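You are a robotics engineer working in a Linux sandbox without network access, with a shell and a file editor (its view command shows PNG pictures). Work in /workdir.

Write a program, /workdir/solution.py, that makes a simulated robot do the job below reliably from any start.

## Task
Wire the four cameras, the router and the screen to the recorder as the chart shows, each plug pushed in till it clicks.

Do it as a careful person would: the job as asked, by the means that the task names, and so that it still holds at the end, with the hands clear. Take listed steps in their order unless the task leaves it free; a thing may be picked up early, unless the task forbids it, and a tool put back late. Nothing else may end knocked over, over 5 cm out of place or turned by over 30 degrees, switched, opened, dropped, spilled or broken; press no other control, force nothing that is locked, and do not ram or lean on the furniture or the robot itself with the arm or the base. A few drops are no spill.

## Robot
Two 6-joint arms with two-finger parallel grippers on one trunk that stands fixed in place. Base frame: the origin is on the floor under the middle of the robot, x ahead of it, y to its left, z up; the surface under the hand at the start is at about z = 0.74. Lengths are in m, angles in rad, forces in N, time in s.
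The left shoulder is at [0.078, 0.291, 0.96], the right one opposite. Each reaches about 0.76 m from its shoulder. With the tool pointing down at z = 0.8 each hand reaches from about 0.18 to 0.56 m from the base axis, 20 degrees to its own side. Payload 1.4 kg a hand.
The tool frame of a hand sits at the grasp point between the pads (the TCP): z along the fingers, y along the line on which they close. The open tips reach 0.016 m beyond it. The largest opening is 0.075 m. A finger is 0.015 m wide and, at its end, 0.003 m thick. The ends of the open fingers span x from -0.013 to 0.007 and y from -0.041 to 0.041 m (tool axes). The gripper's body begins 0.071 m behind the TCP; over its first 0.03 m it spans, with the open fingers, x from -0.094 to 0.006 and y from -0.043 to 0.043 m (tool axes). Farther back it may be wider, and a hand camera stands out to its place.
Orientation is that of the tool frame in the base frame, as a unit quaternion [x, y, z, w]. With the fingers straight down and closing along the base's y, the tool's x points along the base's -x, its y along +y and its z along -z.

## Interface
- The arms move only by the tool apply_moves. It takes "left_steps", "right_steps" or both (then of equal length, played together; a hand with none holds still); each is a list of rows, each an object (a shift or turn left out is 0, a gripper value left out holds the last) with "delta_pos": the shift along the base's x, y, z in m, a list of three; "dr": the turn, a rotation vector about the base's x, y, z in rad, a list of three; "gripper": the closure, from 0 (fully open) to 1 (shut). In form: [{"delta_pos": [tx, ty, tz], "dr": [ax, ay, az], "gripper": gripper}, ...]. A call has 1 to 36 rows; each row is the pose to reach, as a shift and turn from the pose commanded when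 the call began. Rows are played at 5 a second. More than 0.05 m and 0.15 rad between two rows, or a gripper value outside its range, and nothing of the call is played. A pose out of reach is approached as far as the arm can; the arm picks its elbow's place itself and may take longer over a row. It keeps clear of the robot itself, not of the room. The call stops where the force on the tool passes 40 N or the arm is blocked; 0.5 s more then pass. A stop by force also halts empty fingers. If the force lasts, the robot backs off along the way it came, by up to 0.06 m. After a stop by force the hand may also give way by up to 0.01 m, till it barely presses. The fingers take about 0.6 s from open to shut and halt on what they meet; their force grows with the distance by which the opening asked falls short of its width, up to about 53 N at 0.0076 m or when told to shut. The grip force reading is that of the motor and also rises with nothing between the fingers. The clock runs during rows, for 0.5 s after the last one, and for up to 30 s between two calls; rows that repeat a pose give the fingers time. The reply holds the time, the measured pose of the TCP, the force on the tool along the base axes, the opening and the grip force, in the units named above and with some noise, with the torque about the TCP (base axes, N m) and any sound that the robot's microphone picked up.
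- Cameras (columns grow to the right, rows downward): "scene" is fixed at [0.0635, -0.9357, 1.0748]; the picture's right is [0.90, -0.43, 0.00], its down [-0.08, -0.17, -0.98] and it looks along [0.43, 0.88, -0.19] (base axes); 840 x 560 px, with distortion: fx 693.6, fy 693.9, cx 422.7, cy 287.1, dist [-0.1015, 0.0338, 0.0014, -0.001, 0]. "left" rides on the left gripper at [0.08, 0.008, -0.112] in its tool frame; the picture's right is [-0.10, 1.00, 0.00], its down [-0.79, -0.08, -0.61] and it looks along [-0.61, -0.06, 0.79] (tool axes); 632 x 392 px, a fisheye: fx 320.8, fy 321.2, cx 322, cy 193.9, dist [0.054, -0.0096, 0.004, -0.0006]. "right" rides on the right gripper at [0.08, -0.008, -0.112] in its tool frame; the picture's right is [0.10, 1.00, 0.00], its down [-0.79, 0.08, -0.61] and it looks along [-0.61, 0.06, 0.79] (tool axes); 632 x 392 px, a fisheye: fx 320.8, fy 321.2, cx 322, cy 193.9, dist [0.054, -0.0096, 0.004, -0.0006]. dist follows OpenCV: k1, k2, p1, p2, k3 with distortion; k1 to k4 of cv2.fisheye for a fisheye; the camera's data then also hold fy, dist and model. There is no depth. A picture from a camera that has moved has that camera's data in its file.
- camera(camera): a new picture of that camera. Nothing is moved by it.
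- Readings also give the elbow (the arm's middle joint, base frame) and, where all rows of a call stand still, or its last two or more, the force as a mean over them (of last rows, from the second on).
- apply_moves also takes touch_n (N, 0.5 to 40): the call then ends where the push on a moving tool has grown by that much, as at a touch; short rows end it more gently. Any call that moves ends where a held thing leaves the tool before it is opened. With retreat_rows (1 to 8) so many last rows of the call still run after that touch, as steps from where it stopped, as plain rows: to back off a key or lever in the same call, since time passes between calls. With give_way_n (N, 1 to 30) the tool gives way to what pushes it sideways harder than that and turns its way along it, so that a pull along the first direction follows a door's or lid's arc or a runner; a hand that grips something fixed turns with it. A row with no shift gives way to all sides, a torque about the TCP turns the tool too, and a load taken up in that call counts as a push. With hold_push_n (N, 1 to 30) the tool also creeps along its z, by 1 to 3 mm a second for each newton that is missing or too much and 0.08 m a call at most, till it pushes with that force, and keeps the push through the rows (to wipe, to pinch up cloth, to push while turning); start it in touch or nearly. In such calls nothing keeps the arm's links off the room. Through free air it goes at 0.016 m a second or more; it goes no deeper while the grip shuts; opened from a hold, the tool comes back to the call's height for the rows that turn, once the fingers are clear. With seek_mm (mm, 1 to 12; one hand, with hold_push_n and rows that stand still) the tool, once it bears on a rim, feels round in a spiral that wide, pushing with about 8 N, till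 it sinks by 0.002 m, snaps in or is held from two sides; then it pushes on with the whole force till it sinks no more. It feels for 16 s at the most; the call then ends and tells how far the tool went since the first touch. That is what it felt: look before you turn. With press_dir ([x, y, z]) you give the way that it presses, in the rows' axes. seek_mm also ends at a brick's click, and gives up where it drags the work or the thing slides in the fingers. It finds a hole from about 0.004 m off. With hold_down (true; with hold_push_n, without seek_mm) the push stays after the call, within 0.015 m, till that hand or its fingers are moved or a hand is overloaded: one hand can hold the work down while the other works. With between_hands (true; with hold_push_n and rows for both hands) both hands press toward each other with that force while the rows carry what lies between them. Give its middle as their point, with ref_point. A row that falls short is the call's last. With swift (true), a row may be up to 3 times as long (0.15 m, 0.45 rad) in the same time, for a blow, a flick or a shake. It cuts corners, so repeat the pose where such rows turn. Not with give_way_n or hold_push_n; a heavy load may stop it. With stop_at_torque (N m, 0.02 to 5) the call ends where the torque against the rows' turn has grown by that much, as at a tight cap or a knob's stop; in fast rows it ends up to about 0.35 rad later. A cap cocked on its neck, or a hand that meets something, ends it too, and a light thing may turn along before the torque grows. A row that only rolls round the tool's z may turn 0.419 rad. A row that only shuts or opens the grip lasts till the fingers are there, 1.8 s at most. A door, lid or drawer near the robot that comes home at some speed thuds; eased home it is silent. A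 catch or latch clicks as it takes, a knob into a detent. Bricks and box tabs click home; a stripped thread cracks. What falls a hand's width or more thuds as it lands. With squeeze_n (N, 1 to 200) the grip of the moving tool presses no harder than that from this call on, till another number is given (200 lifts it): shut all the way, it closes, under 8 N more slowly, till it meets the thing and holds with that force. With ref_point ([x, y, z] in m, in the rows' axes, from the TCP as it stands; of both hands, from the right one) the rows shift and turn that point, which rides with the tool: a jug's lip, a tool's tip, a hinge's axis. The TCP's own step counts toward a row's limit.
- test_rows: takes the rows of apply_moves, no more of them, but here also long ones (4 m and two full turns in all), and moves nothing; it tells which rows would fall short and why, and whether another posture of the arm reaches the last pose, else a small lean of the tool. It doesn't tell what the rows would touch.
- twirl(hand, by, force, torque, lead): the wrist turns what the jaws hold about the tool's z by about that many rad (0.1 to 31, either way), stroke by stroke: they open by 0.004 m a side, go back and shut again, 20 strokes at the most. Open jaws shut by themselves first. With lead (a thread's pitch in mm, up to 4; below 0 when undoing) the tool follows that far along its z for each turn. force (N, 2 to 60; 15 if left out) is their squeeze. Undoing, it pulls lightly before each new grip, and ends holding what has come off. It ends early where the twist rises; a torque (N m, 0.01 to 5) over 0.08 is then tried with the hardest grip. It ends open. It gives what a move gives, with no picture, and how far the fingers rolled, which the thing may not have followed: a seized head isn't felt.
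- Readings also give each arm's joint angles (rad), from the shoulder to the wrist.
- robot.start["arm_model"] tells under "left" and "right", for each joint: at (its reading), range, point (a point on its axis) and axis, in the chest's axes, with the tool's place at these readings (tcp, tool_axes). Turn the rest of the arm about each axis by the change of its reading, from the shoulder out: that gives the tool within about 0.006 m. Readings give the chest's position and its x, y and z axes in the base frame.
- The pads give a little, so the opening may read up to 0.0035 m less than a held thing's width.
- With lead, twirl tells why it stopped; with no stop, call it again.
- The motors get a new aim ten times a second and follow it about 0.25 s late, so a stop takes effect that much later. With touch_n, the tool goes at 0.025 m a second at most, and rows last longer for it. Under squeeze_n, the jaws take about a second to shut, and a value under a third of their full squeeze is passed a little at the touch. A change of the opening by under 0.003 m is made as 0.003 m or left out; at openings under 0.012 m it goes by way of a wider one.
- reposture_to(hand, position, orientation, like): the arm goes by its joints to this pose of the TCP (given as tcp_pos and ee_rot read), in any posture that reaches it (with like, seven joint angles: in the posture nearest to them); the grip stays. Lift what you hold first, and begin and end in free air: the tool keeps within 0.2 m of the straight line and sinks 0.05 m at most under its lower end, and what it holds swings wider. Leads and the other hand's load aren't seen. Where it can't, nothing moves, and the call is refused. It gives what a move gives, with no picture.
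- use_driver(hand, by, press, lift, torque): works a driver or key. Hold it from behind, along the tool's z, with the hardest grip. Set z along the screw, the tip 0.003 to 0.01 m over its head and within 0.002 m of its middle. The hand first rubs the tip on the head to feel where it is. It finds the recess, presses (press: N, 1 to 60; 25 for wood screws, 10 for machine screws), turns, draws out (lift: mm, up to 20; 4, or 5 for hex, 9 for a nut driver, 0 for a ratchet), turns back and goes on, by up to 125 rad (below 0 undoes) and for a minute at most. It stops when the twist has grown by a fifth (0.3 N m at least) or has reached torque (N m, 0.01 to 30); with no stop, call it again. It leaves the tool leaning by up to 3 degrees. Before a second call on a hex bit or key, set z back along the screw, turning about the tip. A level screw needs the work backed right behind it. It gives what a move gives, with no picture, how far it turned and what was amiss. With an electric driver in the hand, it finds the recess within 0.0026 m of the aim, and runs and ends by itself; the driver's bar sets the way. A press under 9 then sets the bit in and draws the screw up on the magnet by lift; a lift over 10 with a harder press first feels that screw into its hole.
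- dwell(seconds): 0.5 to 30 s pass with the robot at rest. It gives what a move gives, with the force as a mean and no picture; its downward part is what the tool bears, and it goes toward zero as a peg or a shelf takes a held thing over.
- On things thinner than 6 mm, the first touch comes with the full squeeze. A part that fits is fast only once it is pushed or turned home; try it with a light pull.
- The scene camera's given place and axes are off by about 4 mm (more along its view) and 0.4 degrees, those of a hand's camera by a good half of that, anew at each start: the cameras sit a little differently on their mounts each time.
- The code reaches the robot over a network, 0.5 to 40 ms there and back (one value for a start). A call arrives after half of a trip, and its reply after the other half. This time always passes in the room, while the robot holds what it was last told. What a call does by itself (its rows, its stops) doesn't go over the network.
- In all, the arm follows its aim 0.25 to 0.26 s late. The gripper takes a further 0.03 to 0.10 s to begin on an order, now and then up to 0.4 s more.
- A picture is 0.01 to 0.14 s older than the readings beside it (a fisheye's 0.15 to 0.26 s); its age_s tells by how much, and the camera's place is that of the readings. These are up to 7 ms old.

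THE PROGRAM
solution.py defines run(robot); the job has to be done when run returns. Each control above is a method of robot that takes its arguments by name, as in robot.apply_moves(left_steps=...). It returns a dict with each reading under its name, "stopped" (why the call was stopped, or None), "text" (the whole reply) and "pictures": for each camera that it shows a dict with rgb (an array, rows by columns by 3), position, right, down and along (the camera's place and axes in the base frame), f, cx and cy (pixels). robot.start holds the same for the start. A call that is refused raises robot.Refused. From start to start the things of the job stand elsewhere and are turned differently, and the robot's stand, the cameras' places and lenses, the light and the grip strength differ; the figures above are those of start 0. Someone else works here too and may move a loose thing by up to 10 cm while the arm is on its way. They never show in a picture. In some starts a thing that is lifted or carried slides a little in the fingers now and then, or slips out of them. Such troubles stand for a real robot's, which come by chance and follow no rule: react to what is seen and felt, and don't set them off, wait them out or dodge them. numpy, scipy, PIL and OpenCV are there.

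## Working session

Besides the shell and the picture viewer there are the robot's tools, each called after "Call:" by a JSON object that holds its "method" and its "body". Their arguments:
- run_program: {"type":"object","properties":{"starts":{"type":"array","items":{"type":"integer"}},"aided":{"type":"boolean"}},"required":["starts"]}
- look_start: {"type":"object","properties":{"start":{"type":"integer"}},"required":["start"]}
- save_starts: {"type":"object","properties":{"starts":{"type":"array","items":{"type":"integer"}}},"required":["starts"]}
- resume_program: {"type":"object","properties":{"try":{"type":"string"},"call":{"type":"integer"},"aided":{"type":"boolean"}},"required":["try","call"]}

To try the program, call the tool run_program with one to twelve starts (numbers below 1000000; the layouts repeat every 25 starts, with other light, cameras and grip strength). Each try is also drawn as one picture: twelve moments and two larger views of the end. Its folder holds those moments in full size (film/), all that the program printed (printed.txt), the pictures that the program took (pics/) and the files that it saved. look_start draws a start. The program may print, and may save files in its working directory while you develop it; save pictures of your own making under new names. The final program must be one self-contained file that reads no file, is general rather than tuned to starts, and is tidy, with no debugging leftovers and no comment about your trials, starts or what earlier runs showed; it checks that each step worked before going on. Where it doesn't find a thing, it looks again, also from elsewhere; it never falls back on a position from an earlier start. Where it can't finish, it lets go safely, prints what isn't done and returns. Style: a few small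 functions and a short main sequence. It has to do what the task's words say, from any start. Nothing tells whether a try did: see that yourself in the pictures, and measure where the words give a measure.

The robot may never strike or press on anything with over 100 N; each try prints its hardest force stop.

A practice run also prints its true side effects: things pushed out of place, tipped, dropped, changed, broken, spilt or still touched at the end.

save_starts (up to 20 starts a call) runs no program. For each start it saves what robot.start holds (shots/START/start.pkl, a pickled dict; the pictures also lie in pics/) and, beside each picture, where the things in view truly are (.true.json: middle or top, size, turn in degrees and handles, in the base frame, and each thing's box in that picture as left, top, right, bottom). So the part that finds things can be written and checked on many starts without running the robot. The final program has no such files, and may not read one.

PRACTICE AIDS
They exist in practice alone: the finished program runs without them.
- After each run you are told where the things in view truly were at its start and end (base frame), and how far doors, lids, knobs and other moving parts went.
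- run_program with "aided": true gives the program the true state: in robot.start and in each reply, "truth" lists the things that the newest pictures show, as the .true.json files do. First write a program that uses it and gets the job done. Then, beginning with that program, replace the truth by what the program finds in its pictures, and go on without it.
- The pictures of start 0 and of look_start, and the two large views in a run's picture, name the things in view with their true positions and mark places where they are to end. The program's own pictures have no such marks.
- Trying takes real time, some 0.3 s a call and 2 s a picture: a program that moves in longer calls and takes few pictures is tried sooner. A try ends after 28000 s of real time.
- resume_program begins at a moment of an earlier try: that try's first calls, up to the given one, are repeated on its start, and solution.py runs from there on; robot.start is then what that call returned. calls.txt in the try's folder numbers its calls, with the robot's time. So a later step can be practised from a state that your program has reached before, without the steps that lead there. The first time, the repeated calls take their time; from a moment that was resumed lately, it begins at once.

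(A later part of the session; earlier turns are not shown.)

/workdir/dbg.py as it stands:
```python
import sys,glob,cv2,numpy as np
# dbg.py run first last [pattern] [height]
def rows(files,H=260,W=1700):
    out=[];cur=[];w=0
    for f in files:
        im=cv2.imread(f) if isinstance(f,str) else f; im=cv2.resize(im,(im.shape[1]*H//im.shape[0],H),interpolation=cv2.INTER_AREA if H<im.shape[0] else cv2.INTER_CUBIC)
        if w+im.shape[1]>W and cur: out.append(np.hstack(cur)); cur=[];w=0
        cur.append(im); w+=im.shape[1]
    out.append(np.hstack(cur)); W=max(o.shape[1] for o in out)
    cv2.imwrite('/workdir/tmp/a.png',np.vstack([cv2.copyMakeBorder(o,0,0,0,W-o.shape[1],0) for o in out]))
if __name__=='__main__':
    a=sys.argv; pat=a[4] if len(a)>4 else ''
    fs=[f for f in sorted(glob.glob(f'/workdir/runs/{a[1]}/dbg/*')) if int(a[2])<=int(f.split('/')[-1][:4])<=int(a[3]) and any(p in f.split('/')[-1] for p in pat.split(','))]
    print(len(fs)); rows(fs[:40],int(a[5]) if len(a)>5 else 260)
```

```bash
cd /workdir && cat sm.sh seg.sh o.sh fs.py fl.py t35.py t36.py tv.py; ls runs | tail -15
```

```text
#!/bin/sh
# sm.sh run : one line per connect
awk '/=====/{if(l)print l; l=$0; sub(/\{\}.*/,"",l); sub(/=====/,"",l); g=""} /grasp/{g=$0; sub(/.*grasp /,"",g); sub(/ leeway.*/,"",g); gsub(/ +/," ",g); sub(/ l-?[0-9].*/,"",g); gsub(/\. /," ",g); gsub(/\.\]/,"]",g); sub(/ at /,"",g)} /\] shut/{l=l" |"g; g=""} /PLUGGED/{l=l" OK"} /REPRESSED/{l=l" re OK"} /REGRIP True/{l=l" R"} /REGRIP False/{l=l" r-"} /SHELTERED/{l=l" S"} /FAILED/{l=l" F"} /\] laid/{l=l" L"} /lead to/{s=$0; sub(/.*: /,"",s); if(g){l=l" |"g; g=""}; n=split(s,w," "); l=l" !"w[n-1]"_"w[n]} END{print l}' runs/$1/out.txt
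#!/bin/sh
# seg.sh run first last [exclude]: raw log lines between call numbers
awk -v a=$2 -v b=$3 '/^\[/{n=substr($0,2,4)+0} n>=a && n<=b' runs/$1/out.txt | grep -v -E "trace error${4:+|$4}" | sed 's/  */ /g' | cut -c1-150
#!/bin/sh
r=$(ls runs | tail -1); grep -v "trace error" runs/$r/out.txt | sed 's/np.float64//g; s/  */ /g' | cut -c1-${2:-160} | grep -v -E "${1:-spot|refined}"
# force stops with context
import sys,glob,re
for d in sorted(glob.glob(f'runs/{sys.argv[1]}_*')):
    L=[re.sub(r' +',' ',l.strip()).replace('[ ','[') for l in open(d+'/out.txt')]; last=''
    for i,l in enumerate(L):
        if '=====' in l: so=re.findall(r"'(\w+)'",l)[1]
        if re.search(r'\] (grasp|shut|way down|measure|felt|enter|push|meet|laid|refined|nose|anew|drawn|REGRIP)',l): last=re.sub(r'^\[.*?\] ','',l)[:34]
        if 'stopped' in l or "'pop'" in l:
            off=[m for m in L[i+1:i+2] if ' off ' in m]
            print(d[14:],so,re.findall(r'#\d+',l)[0],re.sub(r".*?: '",'',l)[:46],'| after',last,'|',re.sub(r'.*?off \[.*?\] ','',off[0]) if off else '')
# fl.py run : one line per failed direct grip
import sys,glob,re
for d in sorted(glob.glob(f'runs/{sys.argv[1]}_*')):
    g=ref=sh=''; ms=[]
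    for l in open(d+'/out.txt'):
        t=re.sub(r' +',' ',l[14:].strip()).replace('[ ','[')
        if '=====' in l: col,so=re.findall(r"'(\w+)'",l)[:2]
        elif '] grasp' in l: g=t; n=int(l[1:5]); ref=''; ms=[]
        elif '] refined' in l: v=re.findall(r'-?\d+\.\d*',t); ref='z%s p%s f%s'%(v[2],v[4],v[6])
        elif '] shut' in l: v=re.findall(r'-?\d+\.\d*',t); sh='w%.1f h%s'%(float(v[0])*1000,v[4])
        elif '] measure' in l: v=re.findall(r'-?\d+\.\d*',t); ms.append('m%s:q%s p%s a%s h%s'%(l[1:5].strip(),v[0],v[5],v[7],v[9]))
        elif '] felt' in l: ms.append(t)
        elif '] enter' in l or '] press' in l: ms.append(t[:7])
        elif 'carry failed' in l: ms.append('cf')
        elif 'FAILED' in l: print(d[14:],n,so,re.findall(r'at (.*?) q',g)[0].replace('.',''),'hz'+g.split()[-1],ref,sh,*ms)
# top-down map of the table from all views in a range of calls
from dev import *
from dbg import rows
import glob
def top(run,lo,hi,label=''):
    ns=[k for k in sorted(int(f[-8:-4]) for f in glob.glob(f'runs/{run}/views/*')) if lo<=k<=hi]
    x,y=np.meshgrid(np.arange(.02,-.36,-.0015),np.arange(.5,-.5,-.0015),indexing='ij'); P=np.dstack([x,y,x*0+.004]); im=np.zeros(P.shape,np.uint8); best=np.full(x.shape,0.)
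    for n in ns:
        v=load_view(run,n)
        if v.pose.p[2]<.1: continue
        px=v.pixels(P); d=np.linalg.norm(P-v.pose.p,axis=2); w=v.pose.p[2]/d**3*(sample(v.clear,px)>.9); m=w>best; im[m]=sample(v.rgb,px)[m][:,::-1]; best=np.maximum(best,w)
    cv2.putText(im,f'{run[9:]} {lo} {label}',(3,22),0,.8,(0,255,0),2); return im
if __name__=='__main__':
    import re
    ims=[]
    for d in sorted(glob.glob(f'runs/{sys.argv[1]}_*')):
        L=open(d+'/out.txt').read().split('\n'); k=[i for i,l in enumerate(L) if '===== %s '%sys.argv[2] in l]
        if not k: continue
        lo=int(L[k[0]][1:5]); hi=[int(l[1:5]) for l in L[k[0]:] if '] grasp' in l][1]
        ims.append(top(d[5:],lo,hi))
    rows(ims,212)
# t36.py run:lo-hi ... : the view behind each 'grasp' decision, with the sighting drawn
from dev import *
from dbg import rows
import glob,re
ims=[]
for a in sys.argv[2:]:
    s,r=a.split(':'); lo,hi=map(int,r.split('-')); run=f'{sys.argv[1]}_start{s}'; ns=sorted(int(f[-8:-4]) for f in glob.glob(f'runs/{run}/views/*'))
    for l in open(f'runs/{run}/out.txt'):
        if '=====' in l: col=re.findall(r"'(\w+)'",l)[0]
        if '] grasp' in l and lo<=int(l[1:5])<=hi:
            n=max(k for k in ns if k<=int(l[1:5])); m=re.search(r'at \[(.*?)\] (\S+) (q\S+)',l); P=level(np.r_[np.array(m[1].split(),float)/1000,.0065],np.radians(float(m[2])))
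            im=overlay(load_view(run,n),[(col,P,m[3])],2,(P.p,(210,160))); cv2.putText(im,f'{s} {n}',(3,20),0,.7,(0,255,0),2); ims.append(im)
rows(ims,320 if len(ims)<=12 else 250)
# tv.py run n... : hand views (nearest at or before n), upright, small
from dev import *
from dbg import rows
import glob
run=sys.argv[1]; ns=sorted(int(f[-8:-4]) for f in glob.glob(f'runs/{run}/views/*')); ims=[]
want=[]
for a in sys.argv[2:]:
    if '-' in a: lo,hi=map(int,a.split('-')); want+=[k for k in ns if lo<=k<=hi]
    else: want.append(max(k for k in ns if k<=int(a)))
for n in want:
    v=load_view(run,n); im=overlay(v,[]); cv2.putText(im,f'{n} {v.side[0]}',(3,24),0,.9,(0,255,0),2); ims.append(im[60:] if 0 else im)
rows(ims,210 if len(ims)>12 else 260 if len(ims)>6 else 350)
024_start45
025_start45
026_start45
027_start52
027_start60
027_start61
027_start63
027_start64
027_start65
027_start66
027_start67
027_start68
027_start70
027_start72
027_start74
```

```bash
cd /workdir && for s in 52 60 61 63 64 65 66 67 68 70 72 74; do echo "--- $s $(tail -1 runs/027_start$s/out.txt)"; ./sm.sh 027_start$s | grep -v -E "^[^|]*\|[^|]* OK( S)?$" | cut -c1-420; done
```

```text
--- 52 [1060 1717.4] END real 3348 cpu 192 missing set()
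[ 159  241.2]  3 ('blue', '1')  |r[-255 84] -90 q0.73 IND -38 t-0.58 rev !the_plug |r[-255 84] -90 q0.83 IND -38 t-0.58 rev !the_plug |r[-256 84] -90 q0.76 IND -38 t-0.58 rev !the_plug |r[-255 85] -89 q0.75 IND -38 t-0.58 rev !the_plug |r[-255 84] -88 q0.73 IND -38 t-0.68 rev L |r[-50 73] 78 q0.64 D 0 t0.68 r- F !it_should |l[-71 -1] 34 q0.63 IND -38 t0.25 L
[ 617 1058.5]  8 ('red', '4')  |l[-103 81] -78 q0.89 D 0 t0.68 L |l[-152 78] -74 q0.93 D 0 t0.68 !lead_alone |l[-142 42] -83 q0.70 D 4 t0.68 OK
[ 705 1191.8]  9 ('red', 'JETTY')  |r[-47 9] 3 q0.58 IND -74 t0.25 L |r[-159 -8] 70 q0.92 D 0 t0.76 OK
--- 60 [ 640  955.1] END real 2085 cpu 77 missing set()
[  20   39.5]  0 ('white', 'ROUTER')  |l[-100 31] -90 q0.79 D 0 t0.68 OK |l[-140 33] -90 q0.81 D 0 t0.68 L S
[ 245  373.8]  5 ('blue', '1')  |l[-233 153] -90 q0.96 D 0 t0.68 L |l[-229 152] -89 q0.97 D 0 t0.68 OK
[ 423  629.2]  9 ('red', 'JETTY')  |l[-250 30] -85 q0.94 IND 0 t0.25 L |r[-178 -61] -34 q0.86 D 0 t0.76 OK
--- 61 [1259 2057.7] END real 3916 cpu 362 missing {'JETTY', 'GATE', 'PORCH', 'NET'}
[  20   40.0]  0 ('black', 'MONITOR')  |r[-46 -80] 80 q0.93 D 0 t0.68 OK |r[-89 -87] 78 q0.93 D 0 t0.68 L S
[  77  134.0]  1 ('white', 'ROUTER')  |l[-68 58] -95 q0.82 D 0 t0.68 OK |l[-107 114] -85 q0.83 D 0 t0.68 L S
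[ 379  572.3]  8 ('yellow', '2')  |r[-130 -88] 74 q0.67 IND -74 t0.25 L |l[-127 77] -5 q0.64 D -9 t0.25 R OK
[ 471  717.0]  9 ('yellow', 'YARD')  |r[-239 137] 100 q0.88 IND 0 t0.25 L |l[-162 135] 21 q0.93 D 0 t0.76 OK
[ 583  882.2]  10 ('black', 'SCREEN')  |r[-124 -93] -129 q0.75 IND 4 t-0.25 rev L |r[-143 -154] -110 q0.81 D -4 t0.45 R OK
[ 681 1033.8]  11 ('white', 'NET')  |l[-47 182] -41 q0.62 IND -50 t0.25 L !the_plug !the_plug |l[-32 186] 145 q0.72 IND 4 t-0.76 rev !the_plug !the_plug !the_plug !the_plug
[ 794 1292.1]  15 ('white', 'NET')  !the_plug !the_plug !the_plug |l[-34 187] 145 q0.65 IND 4 t-0.76 rev !it_should |l[-31 159] -40 q0.88 IND -121 t0.25 L |r[-137 -655] 2 q0.65 D 4 t0.68 !was_seen |l[-134 654] 20 q0.59 D -4 t0.68 !was_seen
[ 964 1604.2]  19 ('white', 'NET')  |r[-135 -651] 11 q0.60 IND -50 t0.25 !lead_alone !the_plug |r[-136 -653] 1 q0.65 D 4 t0.68 !was_seen |l[-136 655] 11 q0.64 IND -47 t0.25 !lead_alone |r[-102 -656] 10 q0.57 D 0 t0.68 !was_seen |l[-102 653] 11 q0.57 IND -37 t0.25 !lead_alone !the_plug
--- 63 [1346 2069.5] END real 5223 cpu 187 missing {'3', 'YARD', 'SCREEN', 'GATE', 'MONITOR', 'ROUTER', 'JETTY'}
[  20   39.1]  0 ('white', 'ROUTER')  |l[-45 104] -106 q0.89 D 0 t0.68 OK |l[-83 112] -86 q0.85 D 0 t0.68 L S
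[  84  143.9]  1 ('black', 'MONITOR')  |r[-74 -60] 68 q0.67 D 0 t0.68 OK |r[-40 -67] 70 q0.56 D -4 t0.68 L S
[ 145  236.7]  2 ('blue', 'GATE')  |l[-222 93] -110 q0.93 D 0 t0.76 !out_again |l[-260 93] -109 q0.80 IND -38 t0.25 L |l[-87 342] 25 q0.69 D 0 t0.76 R r- F L |l[-98 328] 25 q0.83 D -4 t0.76 r- F L |l[-79 350] 28 q0.88 D -4 t0.76 R r- F L |l[-101 352] 40 q0.79 D 0 t0.76 r- F L |l[-81 312] 21 q0.81 D 0 t0.76 r- F L
[ 748 1091.8]  8 ('yellow', '2')  |r[-146 -131] 63 q0.59 D 4 t0.68 !was_seen |r[-91 -67] 56 q0.63 IND -38 t0.25 !plug_back |r[-98 -68] 61 q0.67 D 4 t0.68 !plug_back |r[-76 21] 59 q0.66 D 4 t0.68 !it_should |r[-103 3] 37 q0.62 IND -49 t0.25 L |r[-243 35] 131 q0.94 D 0 t0.68 OK
[ 960 1435.7]  9 ('yellow', 'YARD')  |l[-48 -15] -5 q0.66 D 0 t0.76 !it_should |r[-47 -16] -3 q0.65 IND -37 t0.25 !lead_alone |l[-33 -6] -0 q0.69 D -4 t0.76 !it_should |r[-35 -5] -3 q0.72 IND -37 t0.45 L |l[-37 -16] -13 q0.68 D 0 t0.76 F L |l[-147 163] 10 q0.84 D 0 t0.76 r- F L |l[-171 185] -19 q0.65 D 0 t0.76 R F L
[1253 1902.2]  11 ('black', 'SCREEN')  |r[-121 -155] -126 q0.69 IND 4 t-0.25 rev !it_should |r[-147 -163] -131 q0.81 IND -38 t-0.25 rev !plug_back |r[-148 -198] -110 q0.78 D 4 t0.68 !is_barred |r[-148 -199] -108 q0.85 IND -37 t-0.25 rev L
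--- 64 [ 715 1049.1] END real 2437 cpu 86 missing set()
[  20   39.3]  0 ('black', 'MONITOR')  |r[-45 -97] 96 q0.96 D 0 t0.68 OK |r[ -88 -114] 52 q0.94 D 0 t0.68 L S
[  79  133.7]  1 ('white', 'ROUTER')  |l[-43 143] -83 q0.94 IND -38 t0.25 L |l[-207 163] -112 q0.84 D -4 t0.68 OK S
[ 388  573.2]  8 ('red', '4')  |l[-126 85] -91 q0.67 IND -38 t0.25 L |r[-206 43] -10 q0.80 D 0 t0.58 OK
[ 454  673.3]  9 ('red', 'JETTY')  |r[-112 -93] -40 q0.88 IND -38 t0.25 L |r[-185 -142] -55 q0.96 D 0 t0.76 OK
[ 509  752.2]  10 ('black', 'SCREEN')  |r[ -81 -355] -45 q0.64 D 0 t0.68 !was_seen |r[ -81 -355] -45 q0.81 D 4 t0.68 F L |r[-138 -341] -66 q0.96 D 4 t0.68 OK
--- 65 [1349 2081.2] END real 4909 cpu 150 missing {'YARD', 'GATE', 'PORCH', 'JETTY'}
[  20   39.4]  0 ('black', 'MONITOR')  |r[-46 -83] 94 q0.85 D 0 t0.68 OK |r[ -97 -110] 65 q0.92 D 0 t0.68 L S
[  81  139.1]  1 ('white', 'ROUTER')  |l[-69 35] -93 q0.84 D 0 t0.68 OK |l[-108 39] -89 q0.86 D 0 t0.68 L S
[ 365  557.8]  7 ('yellow', 'YARD')  |r[-120 -19] 115 q0.66 IND 0 t0.25 L |l[-208 79] 14 q0.85 D 0 t0.76 R !plug_back |l[-270 140] 32 q0.82 IND -38 t0.00 L |l[-257 132] 24 q0.61 D 0 t0.25 R r- F L |l[-266 119] 8 q0.81 D 0 t0.25 R !the_socket | !the_socket |r[-111 301] 104 q0.00 IND -62 t0.58 !the_plug
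[ 678 1053.2]  8 ('red', '4')  |l[-174 150] -90 q0.73 IND 0 t0.25 !lead_alone |l[-140 151] -75 q0.71 IND -38 t0.25 L |r[-187 28] -22 q0.97 D 4 t0.68 OK
[ 777 1209.5]  9 ('red', 'JETTY')  |r[-27 -43] -9 q0.78 IND -50 t0.25 !lead_alone |r[-27 -45] -6 q0.95 IND -86 t0.25 L |r[-128 -176] -44 q0.97 D -4 t0.76 OK
[ 852 1325.9]  10 ('black', 'SCREEN')  |r[ -23 -358] -23 q0.78 IND -61 t0.25 L |r[ -94 -256] -13 q0.96 D -4 t0.68 L |r[ -75 -155] 11 q0.86 IND -61 t0.25 L |r[-151 -107] 95 q0.74 D 0 t0.68 R OK
[1097 1702.7]  14 ('yellow', 'YARD')  |l[-120 271] -19 q0.80 D 0 t0.76 R F L |l[-160 256] -36 q0.63 D -4 t0.76 R F L
--- 66 [1095 1744.3] END real 4016 cpu 126 missing set()
[  20   40.3]  0 ('white', 'ROUTER')  |l[-111 27] -118 q0.82 D 0 t0.68 OK |l[-145 51] -116 q0.89 D 0 t0.68 L S
[  84  148.1]  1 ('black', 'MONITOR')  |r[-32 -53] 82 q0.76 D -4 t0.68 OK |r[-73 -49] 70 q0.87 D 0 t0.68 L S
[ 355  545.3]  7 ('red', 'JETTY')  |l[-316 -14] -118 q0.78 IND -62 t0.25 L |r[-209 104] 64 q0.60 D 0 t0.76 !the_fingers |r[-190 48] 67 q0.82 IND -38 t0.25 L |r[-175 -4] 47 q0.78 D 0 t0.76 R OK
[ 528  834.2]  8 ('yellow', '2')  |r[ -27 -135] 88 q0.90 IND -38 t0.25 L |r[-233 -8] 101 q0.94 D 0 t0.68 OK
[ 592  931.2]  9 ('yellow', 'YARD')  |r[-99 -17] 63 q0.79 IND -38 t0.25 L |l[-164 132] -14 q0.69 D 0 t0.76 R r- F L |l[-189 226] -22 q0.85 D 0 t0.76 R OK
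[ 798 1247.0]  10 ('white', 'NET')  |l[-97 222] -47 q0.65 D 0 t0.68 !plug_back |r[-84 208] 143 q0.64 D 0 t0.25 r- F !plug_back |l[-85 195] -45 q0.63 IND -62 t0.25 L |l[-166 222] -41 q0.65 D 0 t0.68 R OK
[ 976 1553.3]  11 ('black', 'SCREEN')  |r[-157 -191] 161 q0.81 IND 0 t-0.25 rev L |r[-188 -319] -122 q0.66 D 0 t0.58 OK
--- 67 [1007 1559.6] END real 3594 cpu 119 missing set()
[  83  135.5]  1 ('white', 'ROUTER')  |l[-36 75] -96 q0.94 D 0 t0.68 OK |l[-75 79] -83 q0.91 D 0 t0.68 L S
[ 308  460.8]  6 ('yellow', '2')  |r[-126 -86] 90 q0.81 IND -74 t0.25 L |r[-166 26] 67 q0.62 D -4 t0.68 OK
[ 380  569.9]  7 ('yellow', 'YARD')  |r[-31 54] 28 q0.83 IND -38 t0.58 L |l[-140 90] 29 q0.95 D -4 t0.76 R OK
[ 473  718.0]  8 ('red', '4')  |l[-72 63] -73 q0.65 IND -62 t0.25 L |r[-88 -21] -66 q0.79 D 4 t0.68 !was_seen |r[-89 -21] -66 q0.77 D 4 t0.68 OK
[ 584  886.2]  9 ('red', 'JETTY')  |r[-24 90] -53 q0.65 IND -83 t0.25 !lead_alone |l[-77 77] -103 q0.74 IND 0 t0.25 L |r[-77 67] -24 q0.74 IND -38 t0.25 !plug_back |r[-86 61] -12 q0.68 D -4 t0.76 !was_seen |r[-85 61] -11 q0.70 IND -49 t0.25 !plug_back |r[-103 53] -28 q0.74 D -4 t0.76 L |r[-81 55] -24 q0.56 D -4 t0.76 R F L
[ 764 1198.4]  10 ('black', 'SCREEN')  |r[ -87 -130] 69 q0.79 IND -50 t0.25 L |r[-116 -148] 77 q0.92 D 0 t0.68 OK
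--- 68 [1116 1693.0] END real 3636 cpu 130 missing set()
[  20   38.8]  0 ('black', 'MONITOR')  |r[-41 -79] 101 q0.91 D 0 t0.68 OK |r[-80 -87] 89 q0.85 D 0 t0.68 L S
[  78  133.6]  1 ('white', 'ROUTER')  |l[-79 30] -93 q0.86 D 0 t0.68 OK |l[-119 31] -89 q0.88 D 0 t0.68 L S
[ 300  449.6]  6 ('red', '4')  |l[-165 172] -93 q0.76 D 0 t0.76 !lead_alone |l[-178 172] -101 q0.74 IND -38 t0.25 L |l[-186 26] -82 q0.94 D -4 t0.68 OK
[ 382  577.3]  7 ('red', 'JETTY')  |r[-213 143] -37 q0.93 D 0 t0.76 L |r[-138 159] 16 q0.83 D 0 t0.76 R OK
[ 516  767.1]  9 ('yellow', 'YARD')  |r[-206 15] 84 q0.79 IND 0 t0.25 L |l[-197 23] -4 q0.92 D 0 t0.76 OK
[ 582  863.4]  10 ('black', 'SCREEN')  |r[ -55 -361] -25 q0.95 D -4 t0.68 L |r[ -35 -343] -19 q0.96 D -4 t0.76 !lead_alone |r[ -30 -329] -19 q0.88 IND -50 t0.45 !lead_alone |r[ -30 -329] -19 q0.79 D -4 t0.68 r- F !it_should |r[ -33 -329] -18 q0.91 IND -38 t0.58 !lead_alone |r[ -33 -329] -18 q0.82 D -4 t0.68 r- F L |r[ -33 -329] -17 q0.91 IND -38 t0.58 L
[ 687 1038.9]  11 ('white', 'NET')  |r[-115 140] 90 q0.58 D 0 t0.68 r- F L |r[-201 90] 80 q0.72 D 4 t0.68 R OK
[ 854 1303.4]  16 ('red', 'JETTY')  | !the_socket |r[-104 -272] -58 q0.57 D -4 t0.76 !plug_back |r[-106 -257] -17 q0.63 IND -38 t0.25 !lead_alone |r[ -99 -247] -19 q0.66 D 0 t0.76 OK
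[ 991 1505.4]  17 ('black', 'SCREEN')  |r[ -74 -143] 31 q0.83 IND -38 t0.25 L |r[ -90 -142] 36 q0.93 D -4 t0.68 OK
--- 70 [1262 2041.4] END real 3957 cpu 181 missing {'NET', 'ROUTER', 'GATE', 'SCREEN', 'PORCH', 'JETTY', 'YARD'}
[  20   41.5]  0 ('white', 'ROUTER')  |l[-35 59] -80 q0.94 D -4 t0.76 OK |l[-72 54] -80 q0.78 D 0 t0.68 L S
[  82  143.3]  1 ('black', 'MONITOR')  |r[ -34 -120] 77 q0.83 D -4 t0.76 OK |r[ -73 -112] 79 q0.73 D 0 t0.68 L S
[ 490  731.5]  9 ('yellow', 'YARD')  |r[-214 17] 94 q0.93 IND 0 t0.25 L |l[-131 237] 44 q0.89 D 0 t0.76 R OK
[ 599  893.7]  10 ('white', 'NET')  |r[-105 185] 30 q0.64 D 4 t0.68 !was_seen |l[-143 659] 1 q0.60 D 4 t0.68 !was_seen |r[-107 184] 21 q0.60 IND -50 t0.25 !lead_alone |l[-139 658] 1 q0.58 D 0 t0.68 !was_seen |r[-107 183] 22 q0.64 IND -38 t0.25 !lead_alone |r[-84 171] 69 q0.72 D -4 t0.68 L |r[-84 167] 109 q0.70 D 4 t0.68 !was_seen
[ 715 1134.1]  11 ('black', 'SCREEN')  |r[ -63 -234] 4 q0.68 D 4 t0.68 !the_fingers |r[ -28 -213] 17 q0.60 D -4 t0.68 !plug_back !the_plug |r[-190 -183] 144 q0.00 IND -38 t-0.25 rev L |r[-126 -233] 76 q0.00 IND -62 t-0.25 rev L |r[-149 -270] 166 q0.00 IND -38 t-0.25 rev L |r[ -85 -182] 70 q0.75 D 0 t0.68 r- F L
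[1033 1657.8]  13 ('black', 'MONITOR')  | !the_socket |r[-116 -271] -64 q0.57 D 0 t0.68 R OK
[1180 1879.8]  17 ('white', 'NET')  |r[-69 157] 89 q0.80 D 4 t0.68 !was_seen |r[-69 166] 76 q0.73 IND -69 t0.25 L |l[-101 204] -168 q0.59 D -9 t0.00 r- F !it_should
--- 72 [1104 1694.2] END real 3550 cpu 110 missing set()
[  20   38.8]  0 ('black', 'MONITOR')  |r[-78 -26] 112 q0.57 D 0 t0.68 OK |r[-109 -69] 108 q0.68 D 0 t0.68 L S
[ 452  675.4]  8 ('yellow', '2')  |r[-131 -81] 101 q0.83 IND -156 t0.25 !plug_back |r[-110 -84] 86 q0.83 D 0 t0.68 !the_fingers |r[-99 -50] 86 q0.91 IND -38 t0.25 L |r[-210 -17] 110 q0.94 D -4 t0.68 OK
[ 544  830.8]  9 ('yellow', 'YARD')  |r[-122 -61] 90 q0.80 IND 0 t0.25 !plug_back |r[-101 -52] 62 q0.86 IND -38 t0.25 L |l[-198 7] -17 q0.88 D 0 t0.76 !out_again |l[-101 -1] -104 q0.00 IND -38 t0.25 !the_plug |l[-19 392] 83 q0.00 IND -168 t0.25 !the_plug |l[-19 368] 83 q0.00 IND -120 t0.25 !the_plug |r[-100 112] 104 q0.00 IND -61 t0.25 !the_plug
[ 819 1258.2]  11 ('white', 'NET')  |l[-104 114] -47 q0.76 IND -38 t0.25 L |l[-193 165] -78 q0.80 D 0 t0.68 R OK
--- 74 [ 885 1315.9] END real 2547 cpu 104 missing set()
[  86  138.8]  1 ('white', 'ROUTER')  |l[-36 133] -77 q0.89 IND -38 t0.25 L |l[-83 146] -94 q0.88 D 0 t0.68 R OK S
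[ 230  349.0]  3 ('blue', '1')  |r[-259 135] -91 q0.81 IND 0 t-0.45 rev L |l[-39 -14] -114 q0.92 D 0 t0.68 R OK
[ 508  755.5]  7 ('yellow', 'YARD')  |r[-192 78] 79 q0.91 IND 0 t0.25 L |l[-89 110] 2 q0.94 D -4 t0.76 !out_again |r[-225 186] 144 q0.00 IND -37 t0.25 !plug_back !its_socket | re OK
[ 690 1026.9]  9 ('red', 'JETTY')  |l[-172 136] -73 q0.96 IND -4 t0.25 L |r[-91 105] 32 q0.85 D -4 t0.76 OK
```

```bash
cd /workdir && ls runs/027_start63 | head -30; ls runs/027_start63/film | head; python3 fs.py 027 | cut -c1-170
```

```text
calls.pkl
calls.txt
dbg
film
film.png
out.txt
pics
printed.txt
solution.py
state_1206.pkl
state_1252.pkl
state_145.pkl
state_20.pkl
state_536.pkl
state_578.pkl
state_620.pkl
state_664.pkl
state_707.pkl
state_747.pkl
state_84.pkl
state_959.pkl
views
00_0s.png
01_58s.png
02_107s.png
03_198s.png
04_313s.png
05_485s.png
06_700s.png
07_861s.png
08_1062s.png
09_1375s.png
52 4 #625 stopped in row 1 (left hand): the force on the | after refined [-103.5 81.2 6.3] ypr[-77. | 
60 1 #254 stopped in row 1 (left hand): the force on the | after refined [-232.9 153. 6.2] ypr[-88. | 
61 NET #699 stopped in row 2 (left hand): the held thing l | after way down [-173.7 179.9 20.1] -34 r | 
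61 NET #815 stopped in row 6 (left hand): the force on the | after refined [-34.4 187.4 7.5] ypr[146. | [-2.8, 0.3, 2.4] tcp [-48.3 203. 28.8]
61 NET #816 stopped in row 4 (left hand): the force on the | after way down [-149.9 217.7 18.5] -128  | [0.4, -1.9, -5.8] tcp [-55.1 206.7 34.6]
61 NET #818 stopped in row 3 (left hand): the force on the | after way down [-149.9 230.2 18.5] -128  | [0.8, -1.6, -4.3] tcp [-55.9 204.6 36.3]
63 2 #870 stopped in row 6 (right hand): the force on th | after way down [-156.4 6.4 18.5] 69 room | [0.3, 1.6, -6.5] tcp [-73.4 20.1 67.2]
63 2 #872 stopped in row 5 (right hand): the force on th | after way down [-168.4 18.9 18.5] 69 roo | [3.1, 3.3, -6.1] tcp [-72.8 22.7 70.1]
63 YARD #978 stopped in row 4 (left hand): the force on the | after way down [-148.6 150. 18.5] -0 roo | [-5.9, 1.3, 1.0] tcp [-54.8 -20.3 39.5]
63 YARD #980 stopped in row 6 (left hand): the force on the | after way down [-148.6 150. 18.5] -0 roo | [-1.5, 1.9, -3.1] tcp [-55.8 -21.6 39.1]
63 YARD #1025 stopped in row 6 (left hand): the force on the | after way down [-148.6 162.5 18.5] -0 ro | [-2.3, 2.3, -0.8] tcp [-55.2 -22.1 33.7]
63 YARD #1028 stopped in row 2 (left hand): the force on the | after way down [-148.6 162.5 18.5] -0 ro | [0.0, 4.4, -3.1] tcp [-56.8 -22.7 37.6]
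63 YARD #1057 pop'} | after way down [-207.3 62.8 19.3] -17 ro | [7.5, -8.7, -0.8] tcp [-197.9 -2.2 36.5]
63 YARD #1092 stopped in row 4 (left hand): the force on the | after measure 0.53 [0.9 0.2 3.1] [0.3 -1 | [-1.3, -5.9, -5.9] tcp [-76.6 32.6 133. ]
63 YARD #1100 stopped in row 3 (left hand): the force on the | after measure 0.59 [1. 0.2 3.2] [-0.1 -1 | [-4.0, -2.9, -4.7] tcp [-74.5 40.2 125.2]
63 YARD #1108 stopped in row 3 (left hand): the force on the | after measure 0.61 [1. 0.4 3.2] [-0.2 -1 | [-1.8, -3.3, -4.3] tcp [-72.5 38.3 129.9]
63 YARD #1110 stopped in row 2 (left hand): the force on the | after way down [-148.3 151.9 18.5] -17 r | [1.9, -5.0, -5.6] tcp [-92.5 36.3 134.5]
65 YARD #640 stopped in row 10 (left hand): the arm was blo | after push 16 nose [11.3 327.7 46.6] ang | 
65 YARD #1208 stopped in row 5 (left hand): the force on the | after way down [-148.3 339.4 18.5] -17 r | [-2.9, -5.3, -0.3] tcp [-145.9 308.5 125.2]
65 YARD #1324 stopped in row 6 (left hand): the force on the | after way down [-171.4 316.2 18.5] -34 r | [0.2, -4.8, -0.4] tcp [-156.1 302.9 135.5]
66 JETTY #428 thud'} | after nose True 11.5 [32. 1.8 3. ] | 
66 YARD #730 stopped in row 4 (left hand): the force on the | after refined [-189.6 226.1 6.5] ypr[-22 | [-0.4, 0.0, 0.6] tcp [-209.7 240.9 17.3]
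67 4 #494 stopped in row 2 (left hand): the held thing l | after way down [-206.4 -13.4 20.1] 52 ro | [-1.5, 1.6, 0.4] tcp [-176.4 58.1 86.5]
68 JETTY #392 stopped in row 1 (right hand): the force on th | after refined [-213.3 143.1 7. ] ypr[-36 | 
68 SCREEN #596 stopped in row 3 (right hand): the held thing  | after way down [-147.4 -346.3 18.5] -34  | [0.1, -0.6, -0.2] tcp [-75.6 -354.5 92. ]
68 SCREEN #635 stopped in row 3 (right hand): the force on th | after meet [-168.7 -113.4 132.7] ypr[89. | [-2.2, -0.4, 2.0] tcp [-41.4 -310.8 26.5]
68 SCREEN #636 stopped in row 3 (right hand): the force on th | after way down [-135.4 -333.8 18.5] -34  | [-4.4, -1.9, -0.1] tcp [-45.8 -312.5 28.8]
68 SCREEN #638 stopped in row 4 (right hand): the force on th | after way down [-135.4 -333.8 18.5] -34  | [-6.2, 0.2, 2.0] tcp [-57.5 -311.1 33.7]
68 SCREEN #661 pop'} | after meet [-168.7 -113.4 133.3] ypr[89. | [-5.4, 1.7, 2.1] tcp [-62.1 -311.8 22.9]
70 SCREEN #732 stopped in row 4 (right hand): the held thing  | after shut 0.0193 56.7 pad [10.1 -0. 3.5 | 
70 SCREEN #983 pop'} | after meet [-83. 40.9 127.6] ypr[89.9 -2 | [-6.9, 10.6, 3.8] tcp [-71.2 55.4 99.2]
70 NET #1239 stopped in row 6 (left hand): the force on the | after way down [-147. 360.3 23.8] -17 ro | [-1.7, -8.4, -1.3] tcp [-98.5 251.4 95.9]
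70 NET #1242 stopped in row 3 (left hand): the force on the | after way down [-147. 360.3 23.8] -17 ro | [-1.0, -6.2, -0.6] tcp [-89. 256.3 92.1]
72 2 #479 thud'} | after shut 0.0151 49.4 pad [-0.1 -0. 0.5 | 
```

```bash
cd /workdir && ./seg.sh 027_start63 960 1060 "spot" | cut -c1-140; python3 tv.py 027_start63 960-975 1015-1020
```

```text
[ 960 1435.7] PLUGGED 2
[ 960 1435.7] ===== 9 ('yellow', 'YARD') {} resume at 959
[ 969 1452.2] grasp l at [-50. -15.] -6 q0.63 D -4 t0.76 l0 w0 o24 leeway 1.00 room 0.010 hazard 11.7
[ 969 1452.2] travel failed left [-84.7 -14.9 90. ] ypr[174.2 14.3 180. ]
[ 971 1455.7] grasp l at [-48. -15.] -5 q0.66 D 0 t0.76 l0 w-0.15 o26 leeway 1.03 room 0.006 hazard 12.0
[ 973 1458.6] refined [-48.7 -14.9 6.7] ypr[-4.9 0.6 -0.2] 0.57 marks 8
[ 975 1462.6] off [ 0. -10. -14. -54. 7. -9.] [1.2, -2.4, 4.9] tcp [-46.1 -21.3 28.6]
[ 977 1465.7] off [-10. 69. 2. -99. -28. 20.] [10.2, -7.3, -13.3] tcp [-49.6 -18.3 29.2]
[ 977 1465.7] shut 0.0065 58.1 pad [13.8 0. 12.7] tilt 0.76 tipz 13.1
[ 977 1465.7] way down [-148.6 150. 18.5] -0 room 60
 [#978 t=1467.4] {'stopped': 'stopped in row 4 (left hand): the force on the tool passed its limit at 48 N (the readings are from after the 
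[ 978 1467.4] off [ -42. 150. -58. -117. -43. 10.] [-5.9, 1.3, 1.0] tcp [-54.8 -20.3 39.5]
[ 978 1467.4] carry failed left [-178.6 150. 85. ] ypr[180. 33.2 180. ]
[ 979 1467.4] way down [-148.6 150. 18.5] -0 room 60
 [#980 t=1469.7] {'stopped': 'stopped in row 6 (left hand): the force on the tool passed its limit at 40 N (the readings are from after the 
[ 980 1469.7] off [ -36. 148. -47. -132. -30. 21.] [-1.5, 1.9, -3.1] tcp [-55.8 -21.6 39.1]
[ 980 1469.7] carry failed left [-148.6 150. 33.5] ypr[180. 33.2 180. ]
yellow lead to YARD: the plug could not be laid where it should
[ 986 1479.4] travel failed left [-170. -190. 140.] ypr[180. 17.2 180. ]
[ 992 1488.7] grasp l at [-48. -16.] -4 q0.64 D 0 t0.76 l0 w-0.15 o36 leeway 1.02 room 0.004 hazard 6.2
[ 992 1488.7] travel failed left [-88.7 -16.4 90. ] ypr[ 167.7 14.3 -180. ]
[ 994 1491.9] grasp r at [-47. -16.] -3 q0.65 IND -37 t0.25 l0 w0 o22 leeway 1.01 room 0.007 hazard 14.8
yellow lead to YARD: the fingers did not close on the lead alone
[1001 1509.8] off [ 2. -7. 137. -144. 4. 1.] [2.1, 1.0, -2.5] tcp [-90.4 -25.9 33.3]
[1002 1512.1] off [ 6. -16. 140. -107. -2. 7.] [4.1, 1.9, 0.0] tcp [-188.3 -69.2 112.4]
[1004 1515.9] off [-52. -1. 118. -91. 11. -52.] [1.7, -0.3, -1.4] tcp [-252.2 -391.4 198.7]
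[1006 1519.4] travel failed left [-170. -190. 140.] ypr[-176.4 17.2 -180. ]
[1012 1527.8] travel failed left [-240. -190. 140.] ypr[176.4 17.2 180. ]
[1014 1534.1] off [-32. 34. 83. -52. -4. -15.] [-0.5, -0.7, 1.4] tcp [-193. -324.6 110.1]
[1015 1534.1] grasp l at [-33. -6.] -0 q0.69 D -4 t0.76 l0.35 w-0.15 o36 leeway 0.65 room 0.003 hazard 9.3
[1016 1537.9] off [-30. -16. 89. -31. 5. -17.] [0.6, 0.9, -1.7] tcp [-255.5 -380.9 209. ]
[1017 1542.0] off [ 1. -32. 58. -21. -8. 14.] [-3.4, 2.6, -0.1] tcp [-91.2 -5.9 91.2]
[1018 1542.0] grasp l at [-33. -6.] -0 q0.69 D -4 t0.76 l0.35 w-0.15 o36 leeway 0.65 room 0.003 hazard 11.2
[1020 1545.8] refined [-33.1 -6.4 3.9] ypr[ 0.8 10.1 -17.3] 0.41 marks 6
[1024 1552.9] shut 0.0068 58.8 pad [ 2.5 0. 18.4] tilt 0.76 tipz 11.2
[1024 1552.9] way down [-148.6 162.5 18.5] -0 room 55
 [#1025 t=1555.0] {'stopped': 'stopped in row 6 (left hand): the force on the tool passed its limit at 40 N (the readings are from after the
[1025 1555.0] off [ -48. 112. -8. -168. -72. 35.] [-2.3, 2.3, -0.8] tcp [-55.2 -22.1 33.7]
[1025 1555.0] carry failed left [-178.6 162.5 85. ] ypr[180. 33.2 180. ]
[1026 1555.0] way down [-148.6 162.5 18.5] -0 room 55
[1027 1557.4] off [ -43. 109. -8. -127. -33. 21.] [20.2, -8.4, -20.3] tcp [-58.4 -15.3 36.6]
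 [#1028 t=1558.3] {'stopped': 'stopped in row 2 (left hand): the force on the tool passed its limit at 40 N (the readings are from after the
[1028 1558.3] off [ 39. 308. -304. -83. 22. 39.] [0.0, 4.4, -3.1] tcp [-56.8 -22.7 37.6]
[1028 1558.3] carry failed left [-148.6 162.5 33.5] ypr[180. 33.2 180. ]
yellow lead to YARD: the plug could not be laid where it should
[1034 1567.4] travel failed left [-170. -190. 140.] ypr[-173.1 17.2 -180. ]
[1040 1575.1] travel failed left [-240. -190. 140.] ypr[ 179.5 17.2 -180. ]
[1042 1581.1] off [ -3. 59. 54. -8. -10. 18.] [0.8, -1.3, 1.0] tcp [-192.2 -313.8 110.6]
[1043 1581.1] grasp r at [-35. -5.] -3 q0.72 IND -38 t0.45 l0 w0 o22 leeway 1.18 room 0.011 hazard 9.7
[1044 1585.0] off [ 6. 49. -0. 9. -40. 19.] [-4.1, -3.2, -1.2] tcp [-99.6 -2.8 65.6]
[1045 1585.0] grasp r at [-35. -5.] -3 q0.72 IND -37 t0.45 l0 w0 o22 leeway 1.21 room 0.008 hazard 10.1
[1050 1595.5] off [ -5. 20. -10. -70. 28. -0.] [3.5, -0.3, -2.8] tcp [-107.6 -17.4 55.6]
[1050 1595.5] shut 0.0029 58.1 pad [-31.6 -1.8 6.6] tilt 0.43 tipz 38.7
[1050 1595.5] way down [-207.3 62.8 19.3] -17 room 63
[1051 1597.7] off [-29. 17. 11. -64. 47. -10.] [4.3, -4.6, -2.3] tcp [-106.9 -7.3 80. ]
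[1052 1599.5] off [ -70. 15. 28. -113. 120. -15.] [9.6, -7.9, -3.2] tcp [-109.1 4. 80.4]
[1053 1601.0] off [ -99. 14. 44. -139. 171. -15.] [12.7, -12.6, -6.0] tcp [-110.3 8.7 80. ]
[1054 1601.0] way down [-207.3 62.8 19.3] -17 room 63
[1055 1603.6] off [-68. -3. 30. -89. 121. 8.] [12.2, -8.7, -7.8] tcp [-108.1 7.7 87.9]
[1056 1605.3] off [-89. -21. 6. -86. 179. 1.] [13.3, -7.5, 1.6] tcp [-108.7 15.9 62.9]
 [#1057 t=1606.8] {'heard': 'pop'}
[1057 1606.8] off [-46. -17. 61. 88. 177. -33.] [7.5, -8.7, -0.8] tcp [-197.9 -2.2 36.5]
[1058 1610.6] off [-41. 2. 40. 112. 171. -26.] [5.5, -13.9, 4.5] tcp [-199.1 -1.2 18.5]
[1060 1613.8] laid [-177.1 -24.5 36.7] ypr[-36.7 -8.1 -10.7]
```

View /workdir/tmp/a.png

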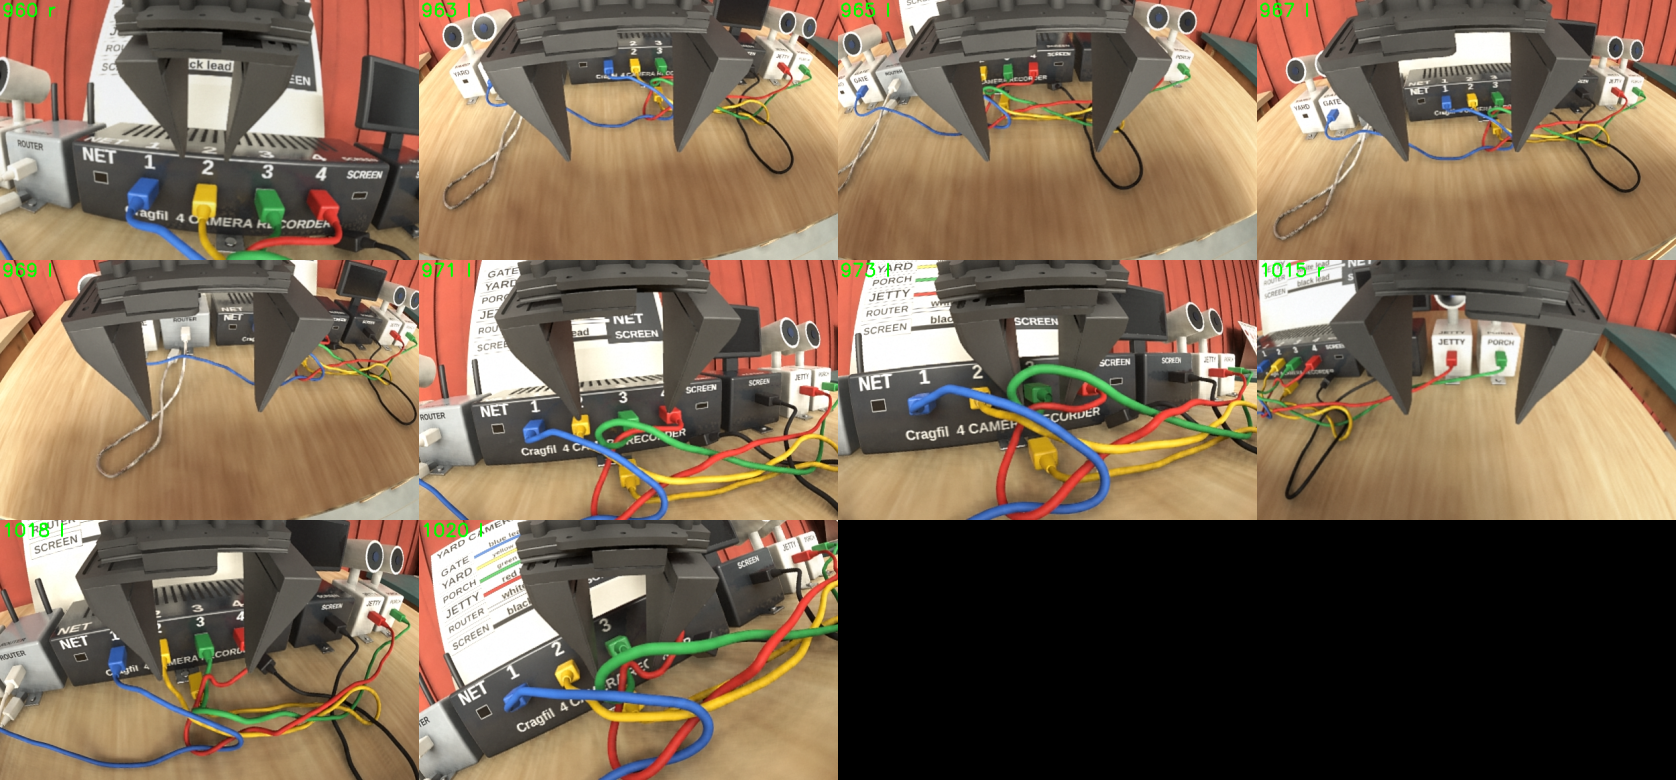

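```bash
cd /workdir && python3 t35.py 027 10
```

```text
(no output)
```

View /workdir/tmp/a.png

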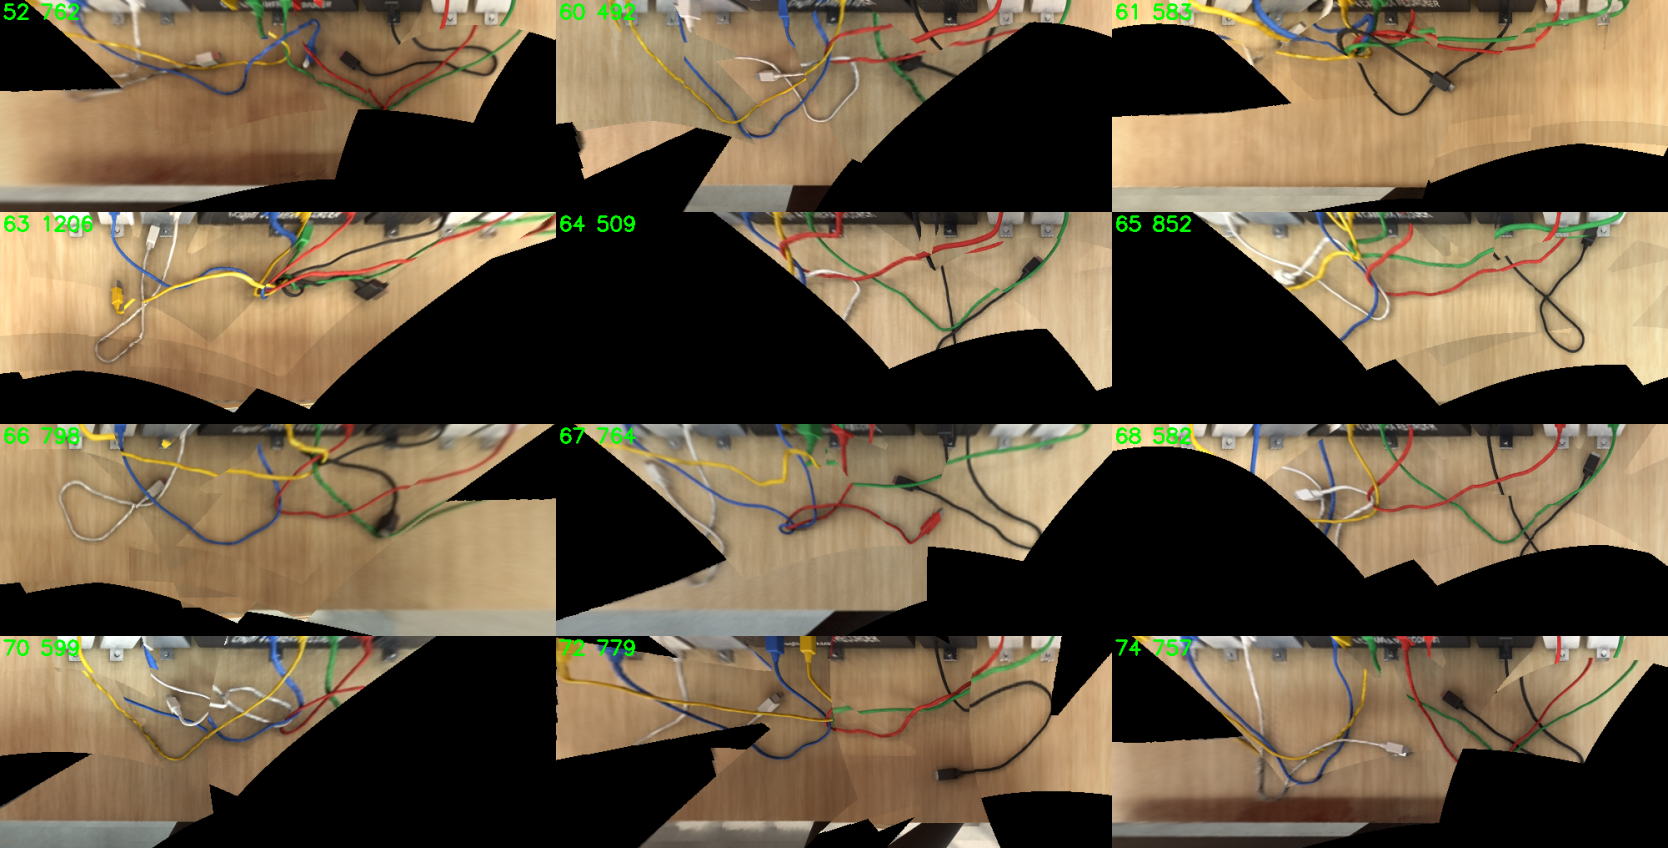

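```bash
cd /workdir && for d in runs/0[12]*; do echo "$(basename $d) $(ls $d/views 2>/dev/null | wc -l) $(grep '=====' $d/out.txt 2>/dev/null | head -12 | sed -E "s/.*', '([A-Z0-9]+)'.*/\1/" | tr '\n' ' ')"; done | cut -c1-150 | tail -52
```

```text
013_start9 72 ROUTER NET 
014_start0 144 ROUTER NET MONITOR SCREEN 2 YARD 4 JETTY YARD 
014_start1 177 ROUTER NET MONITOR SCREEN 2 YARD 4 JETTY YARD GATE 1 
014_start2 225 ROUTER NET MONITOR SCREEN 2 YARD 4 JETTY YARD 
014_start4 168 ROUTER NET MONITOR SCREEN 2 YARD 4 JETTY YARD GATE 
014_start9 156 ROUTER NET MONITOR SCREEN 2 YARD 4 JETTY YARD GATE 
015_start9 0 
016_start0 210 MONITOR SCREEN ROUTER NET 2 YARD 4 JETTY GATE 1 PORCH 3 
016_start1 294 ROUTER NET MONITOR SCREEN 4 JETTY 2 YARD PORCH 3 GATE 1 
016_start10 384 MONITOR SCREEN ROUTER NET 4 JETTY 2 YARD GATE 1 PORCH 3 
016_start12 282 ROUTER NET MONITOR SCREEN 2 YARD 4 JETTY GATE 1 PORCH 3 
016_start16 275 2 YARD MONITOR SCREEN ROUTER NET 4 JETTY PORCH 3 GATE 1 
016_start2 313 ROUTER NET MONITOR SCREEN 2 YARD 4 JETTY PORCH 3 
016_start20 323 MONITOR SCREEN ROUTER NET 2 YARD 4 JETTY PORCH 3 GATE 1 
016_start24 326 ROUTER NET MONITOR SCREEN 4 JETTY 2 YARD PORCH 
016_start3 400 ROUTER NET MONITOR SCREEN 2 YARD 4 JETTY PORCH 3 GATE 1 
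016_start4 273 MONITOR SCREEN ROUTER NET 4 JETTY 2 YARD PORCH 3 GATE 1 
016_start5 232 4 JETTY MONITOR SCREEN ROUTER NET 2 YARD PORCH 3 GATE 1 
016_start8 251 ROUTER NET MONITOR SCREEN 2 YARD 4 JETTY GATE 1 PORCH 3 
017_start20 0 
018_start26 301 MONITOR ROUTER GATE 1 PORCH 3 2 YARD 4 JETTY SCREEN NET 
018_start27 348 MONITOR ROUTER GATE 1 PORCH 3 2 YARD 4 JETTY SCREEN NET 
018_start29 246 ROUTER MONITOR GATE 1 PORCH 3 2 YARD 4 JETTY NET SCREEN 
018_start31 279 ROUTER MONITOR PORCH 3 GATE 1 4 JETTY 2 YARD NET SCREEN 
018_start32 228 ROUTER MONITOR PORCH 3 GATE 1 4 JETTY 2 YARD NET SCREEN 
018_start35 388 ROUTER MONITOR GATE 1 PORCH 3 2 YARD 4 JETTY NET SCREEN 
018_start36 365 ROUTER MONITOR PORCH 3 GATE 1 4 JETTY 2 YARD NET SCREEN 
018_start37 231 ROUTER MONITOR PORCH 3 GATE 1 4 JETTY 2 YARD NET SCREEN 
018_start41 346 MONITOR 2 GATE 1 PORCH 3 4 JETTY ROUTER NET SCREEN YARD 
018_start45 353 MONITOR ROUTER GATE 1 PORCH 3 4 JETTY 2 YARD SCREEN NET 
018_start47 352 ROUTER MONITOR GATE 1 PORCH 3 4 JETTY 2 YARD NET SCREEN 
018_start49 379 MONITOR ROUTER GATE 1 PORCH 3 2 YARD 4 JETTY SCREEN NET 
019_start45 47 
020_start45 11 
021_start45 4 
022_start45 43 
023_start45 8 
024_start45 24 
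025_start45 27 
026_start45 28 JETTY 
027_start52 340 MONITOR ROUTER GATE 1 PORCH 3 2 YARD 4 JETTY SCREEN NET 
027_start60 207 ROUTER MONITOR PORCH 3 GATE 1 2 YARD 4 JETTY NET SCREEN 
027_start61 444 MONITOR ROUTER PORCH 3 GATE 1 4 JETTY 2 YARD SCREEN NET 
027_start63 414 ROUTER MONITOR GATE 1 PORCH 3 4 JETTY 2 YARD NET SCREEN 
027_start64 229 MONITOR ROUTER PORCH 3 GATE 1 2 YARD 4 JETTY SCREEN NET 
027_start65 387 MONITOR ROUTER GATE 1 PORCH 3 2 YARD 4 JETTY SCREEN NET 
027_start66 310 ROUTER MONITOR GATE 1 PORCH 3 4 JETTY 2 YARD NET SCREEN 
027_start67 304 MONITOR ROUTER GATE 1 PORCH 3 2 YARD 4 JETTY SCREEN NET 
027_start68 326 MONITOR ROUTER GATE 1 PORCH 3 4 JETTY 2 YARD SCREEN NET 
027_start70 391 ROUTER MONITOR GATE 1 PORCH 3 4 JETTY 2 YARD NET SCREEN 
027_start72 347 MONITOR ROUTER GATE 1 PORCH 3 4 JETTY 2 YARD SCREEN NET 
027_start74 284 MONITOR ROUTER GATE 1 PORCH 3 2 YARD 4 JETTY SCREEN NET 
```

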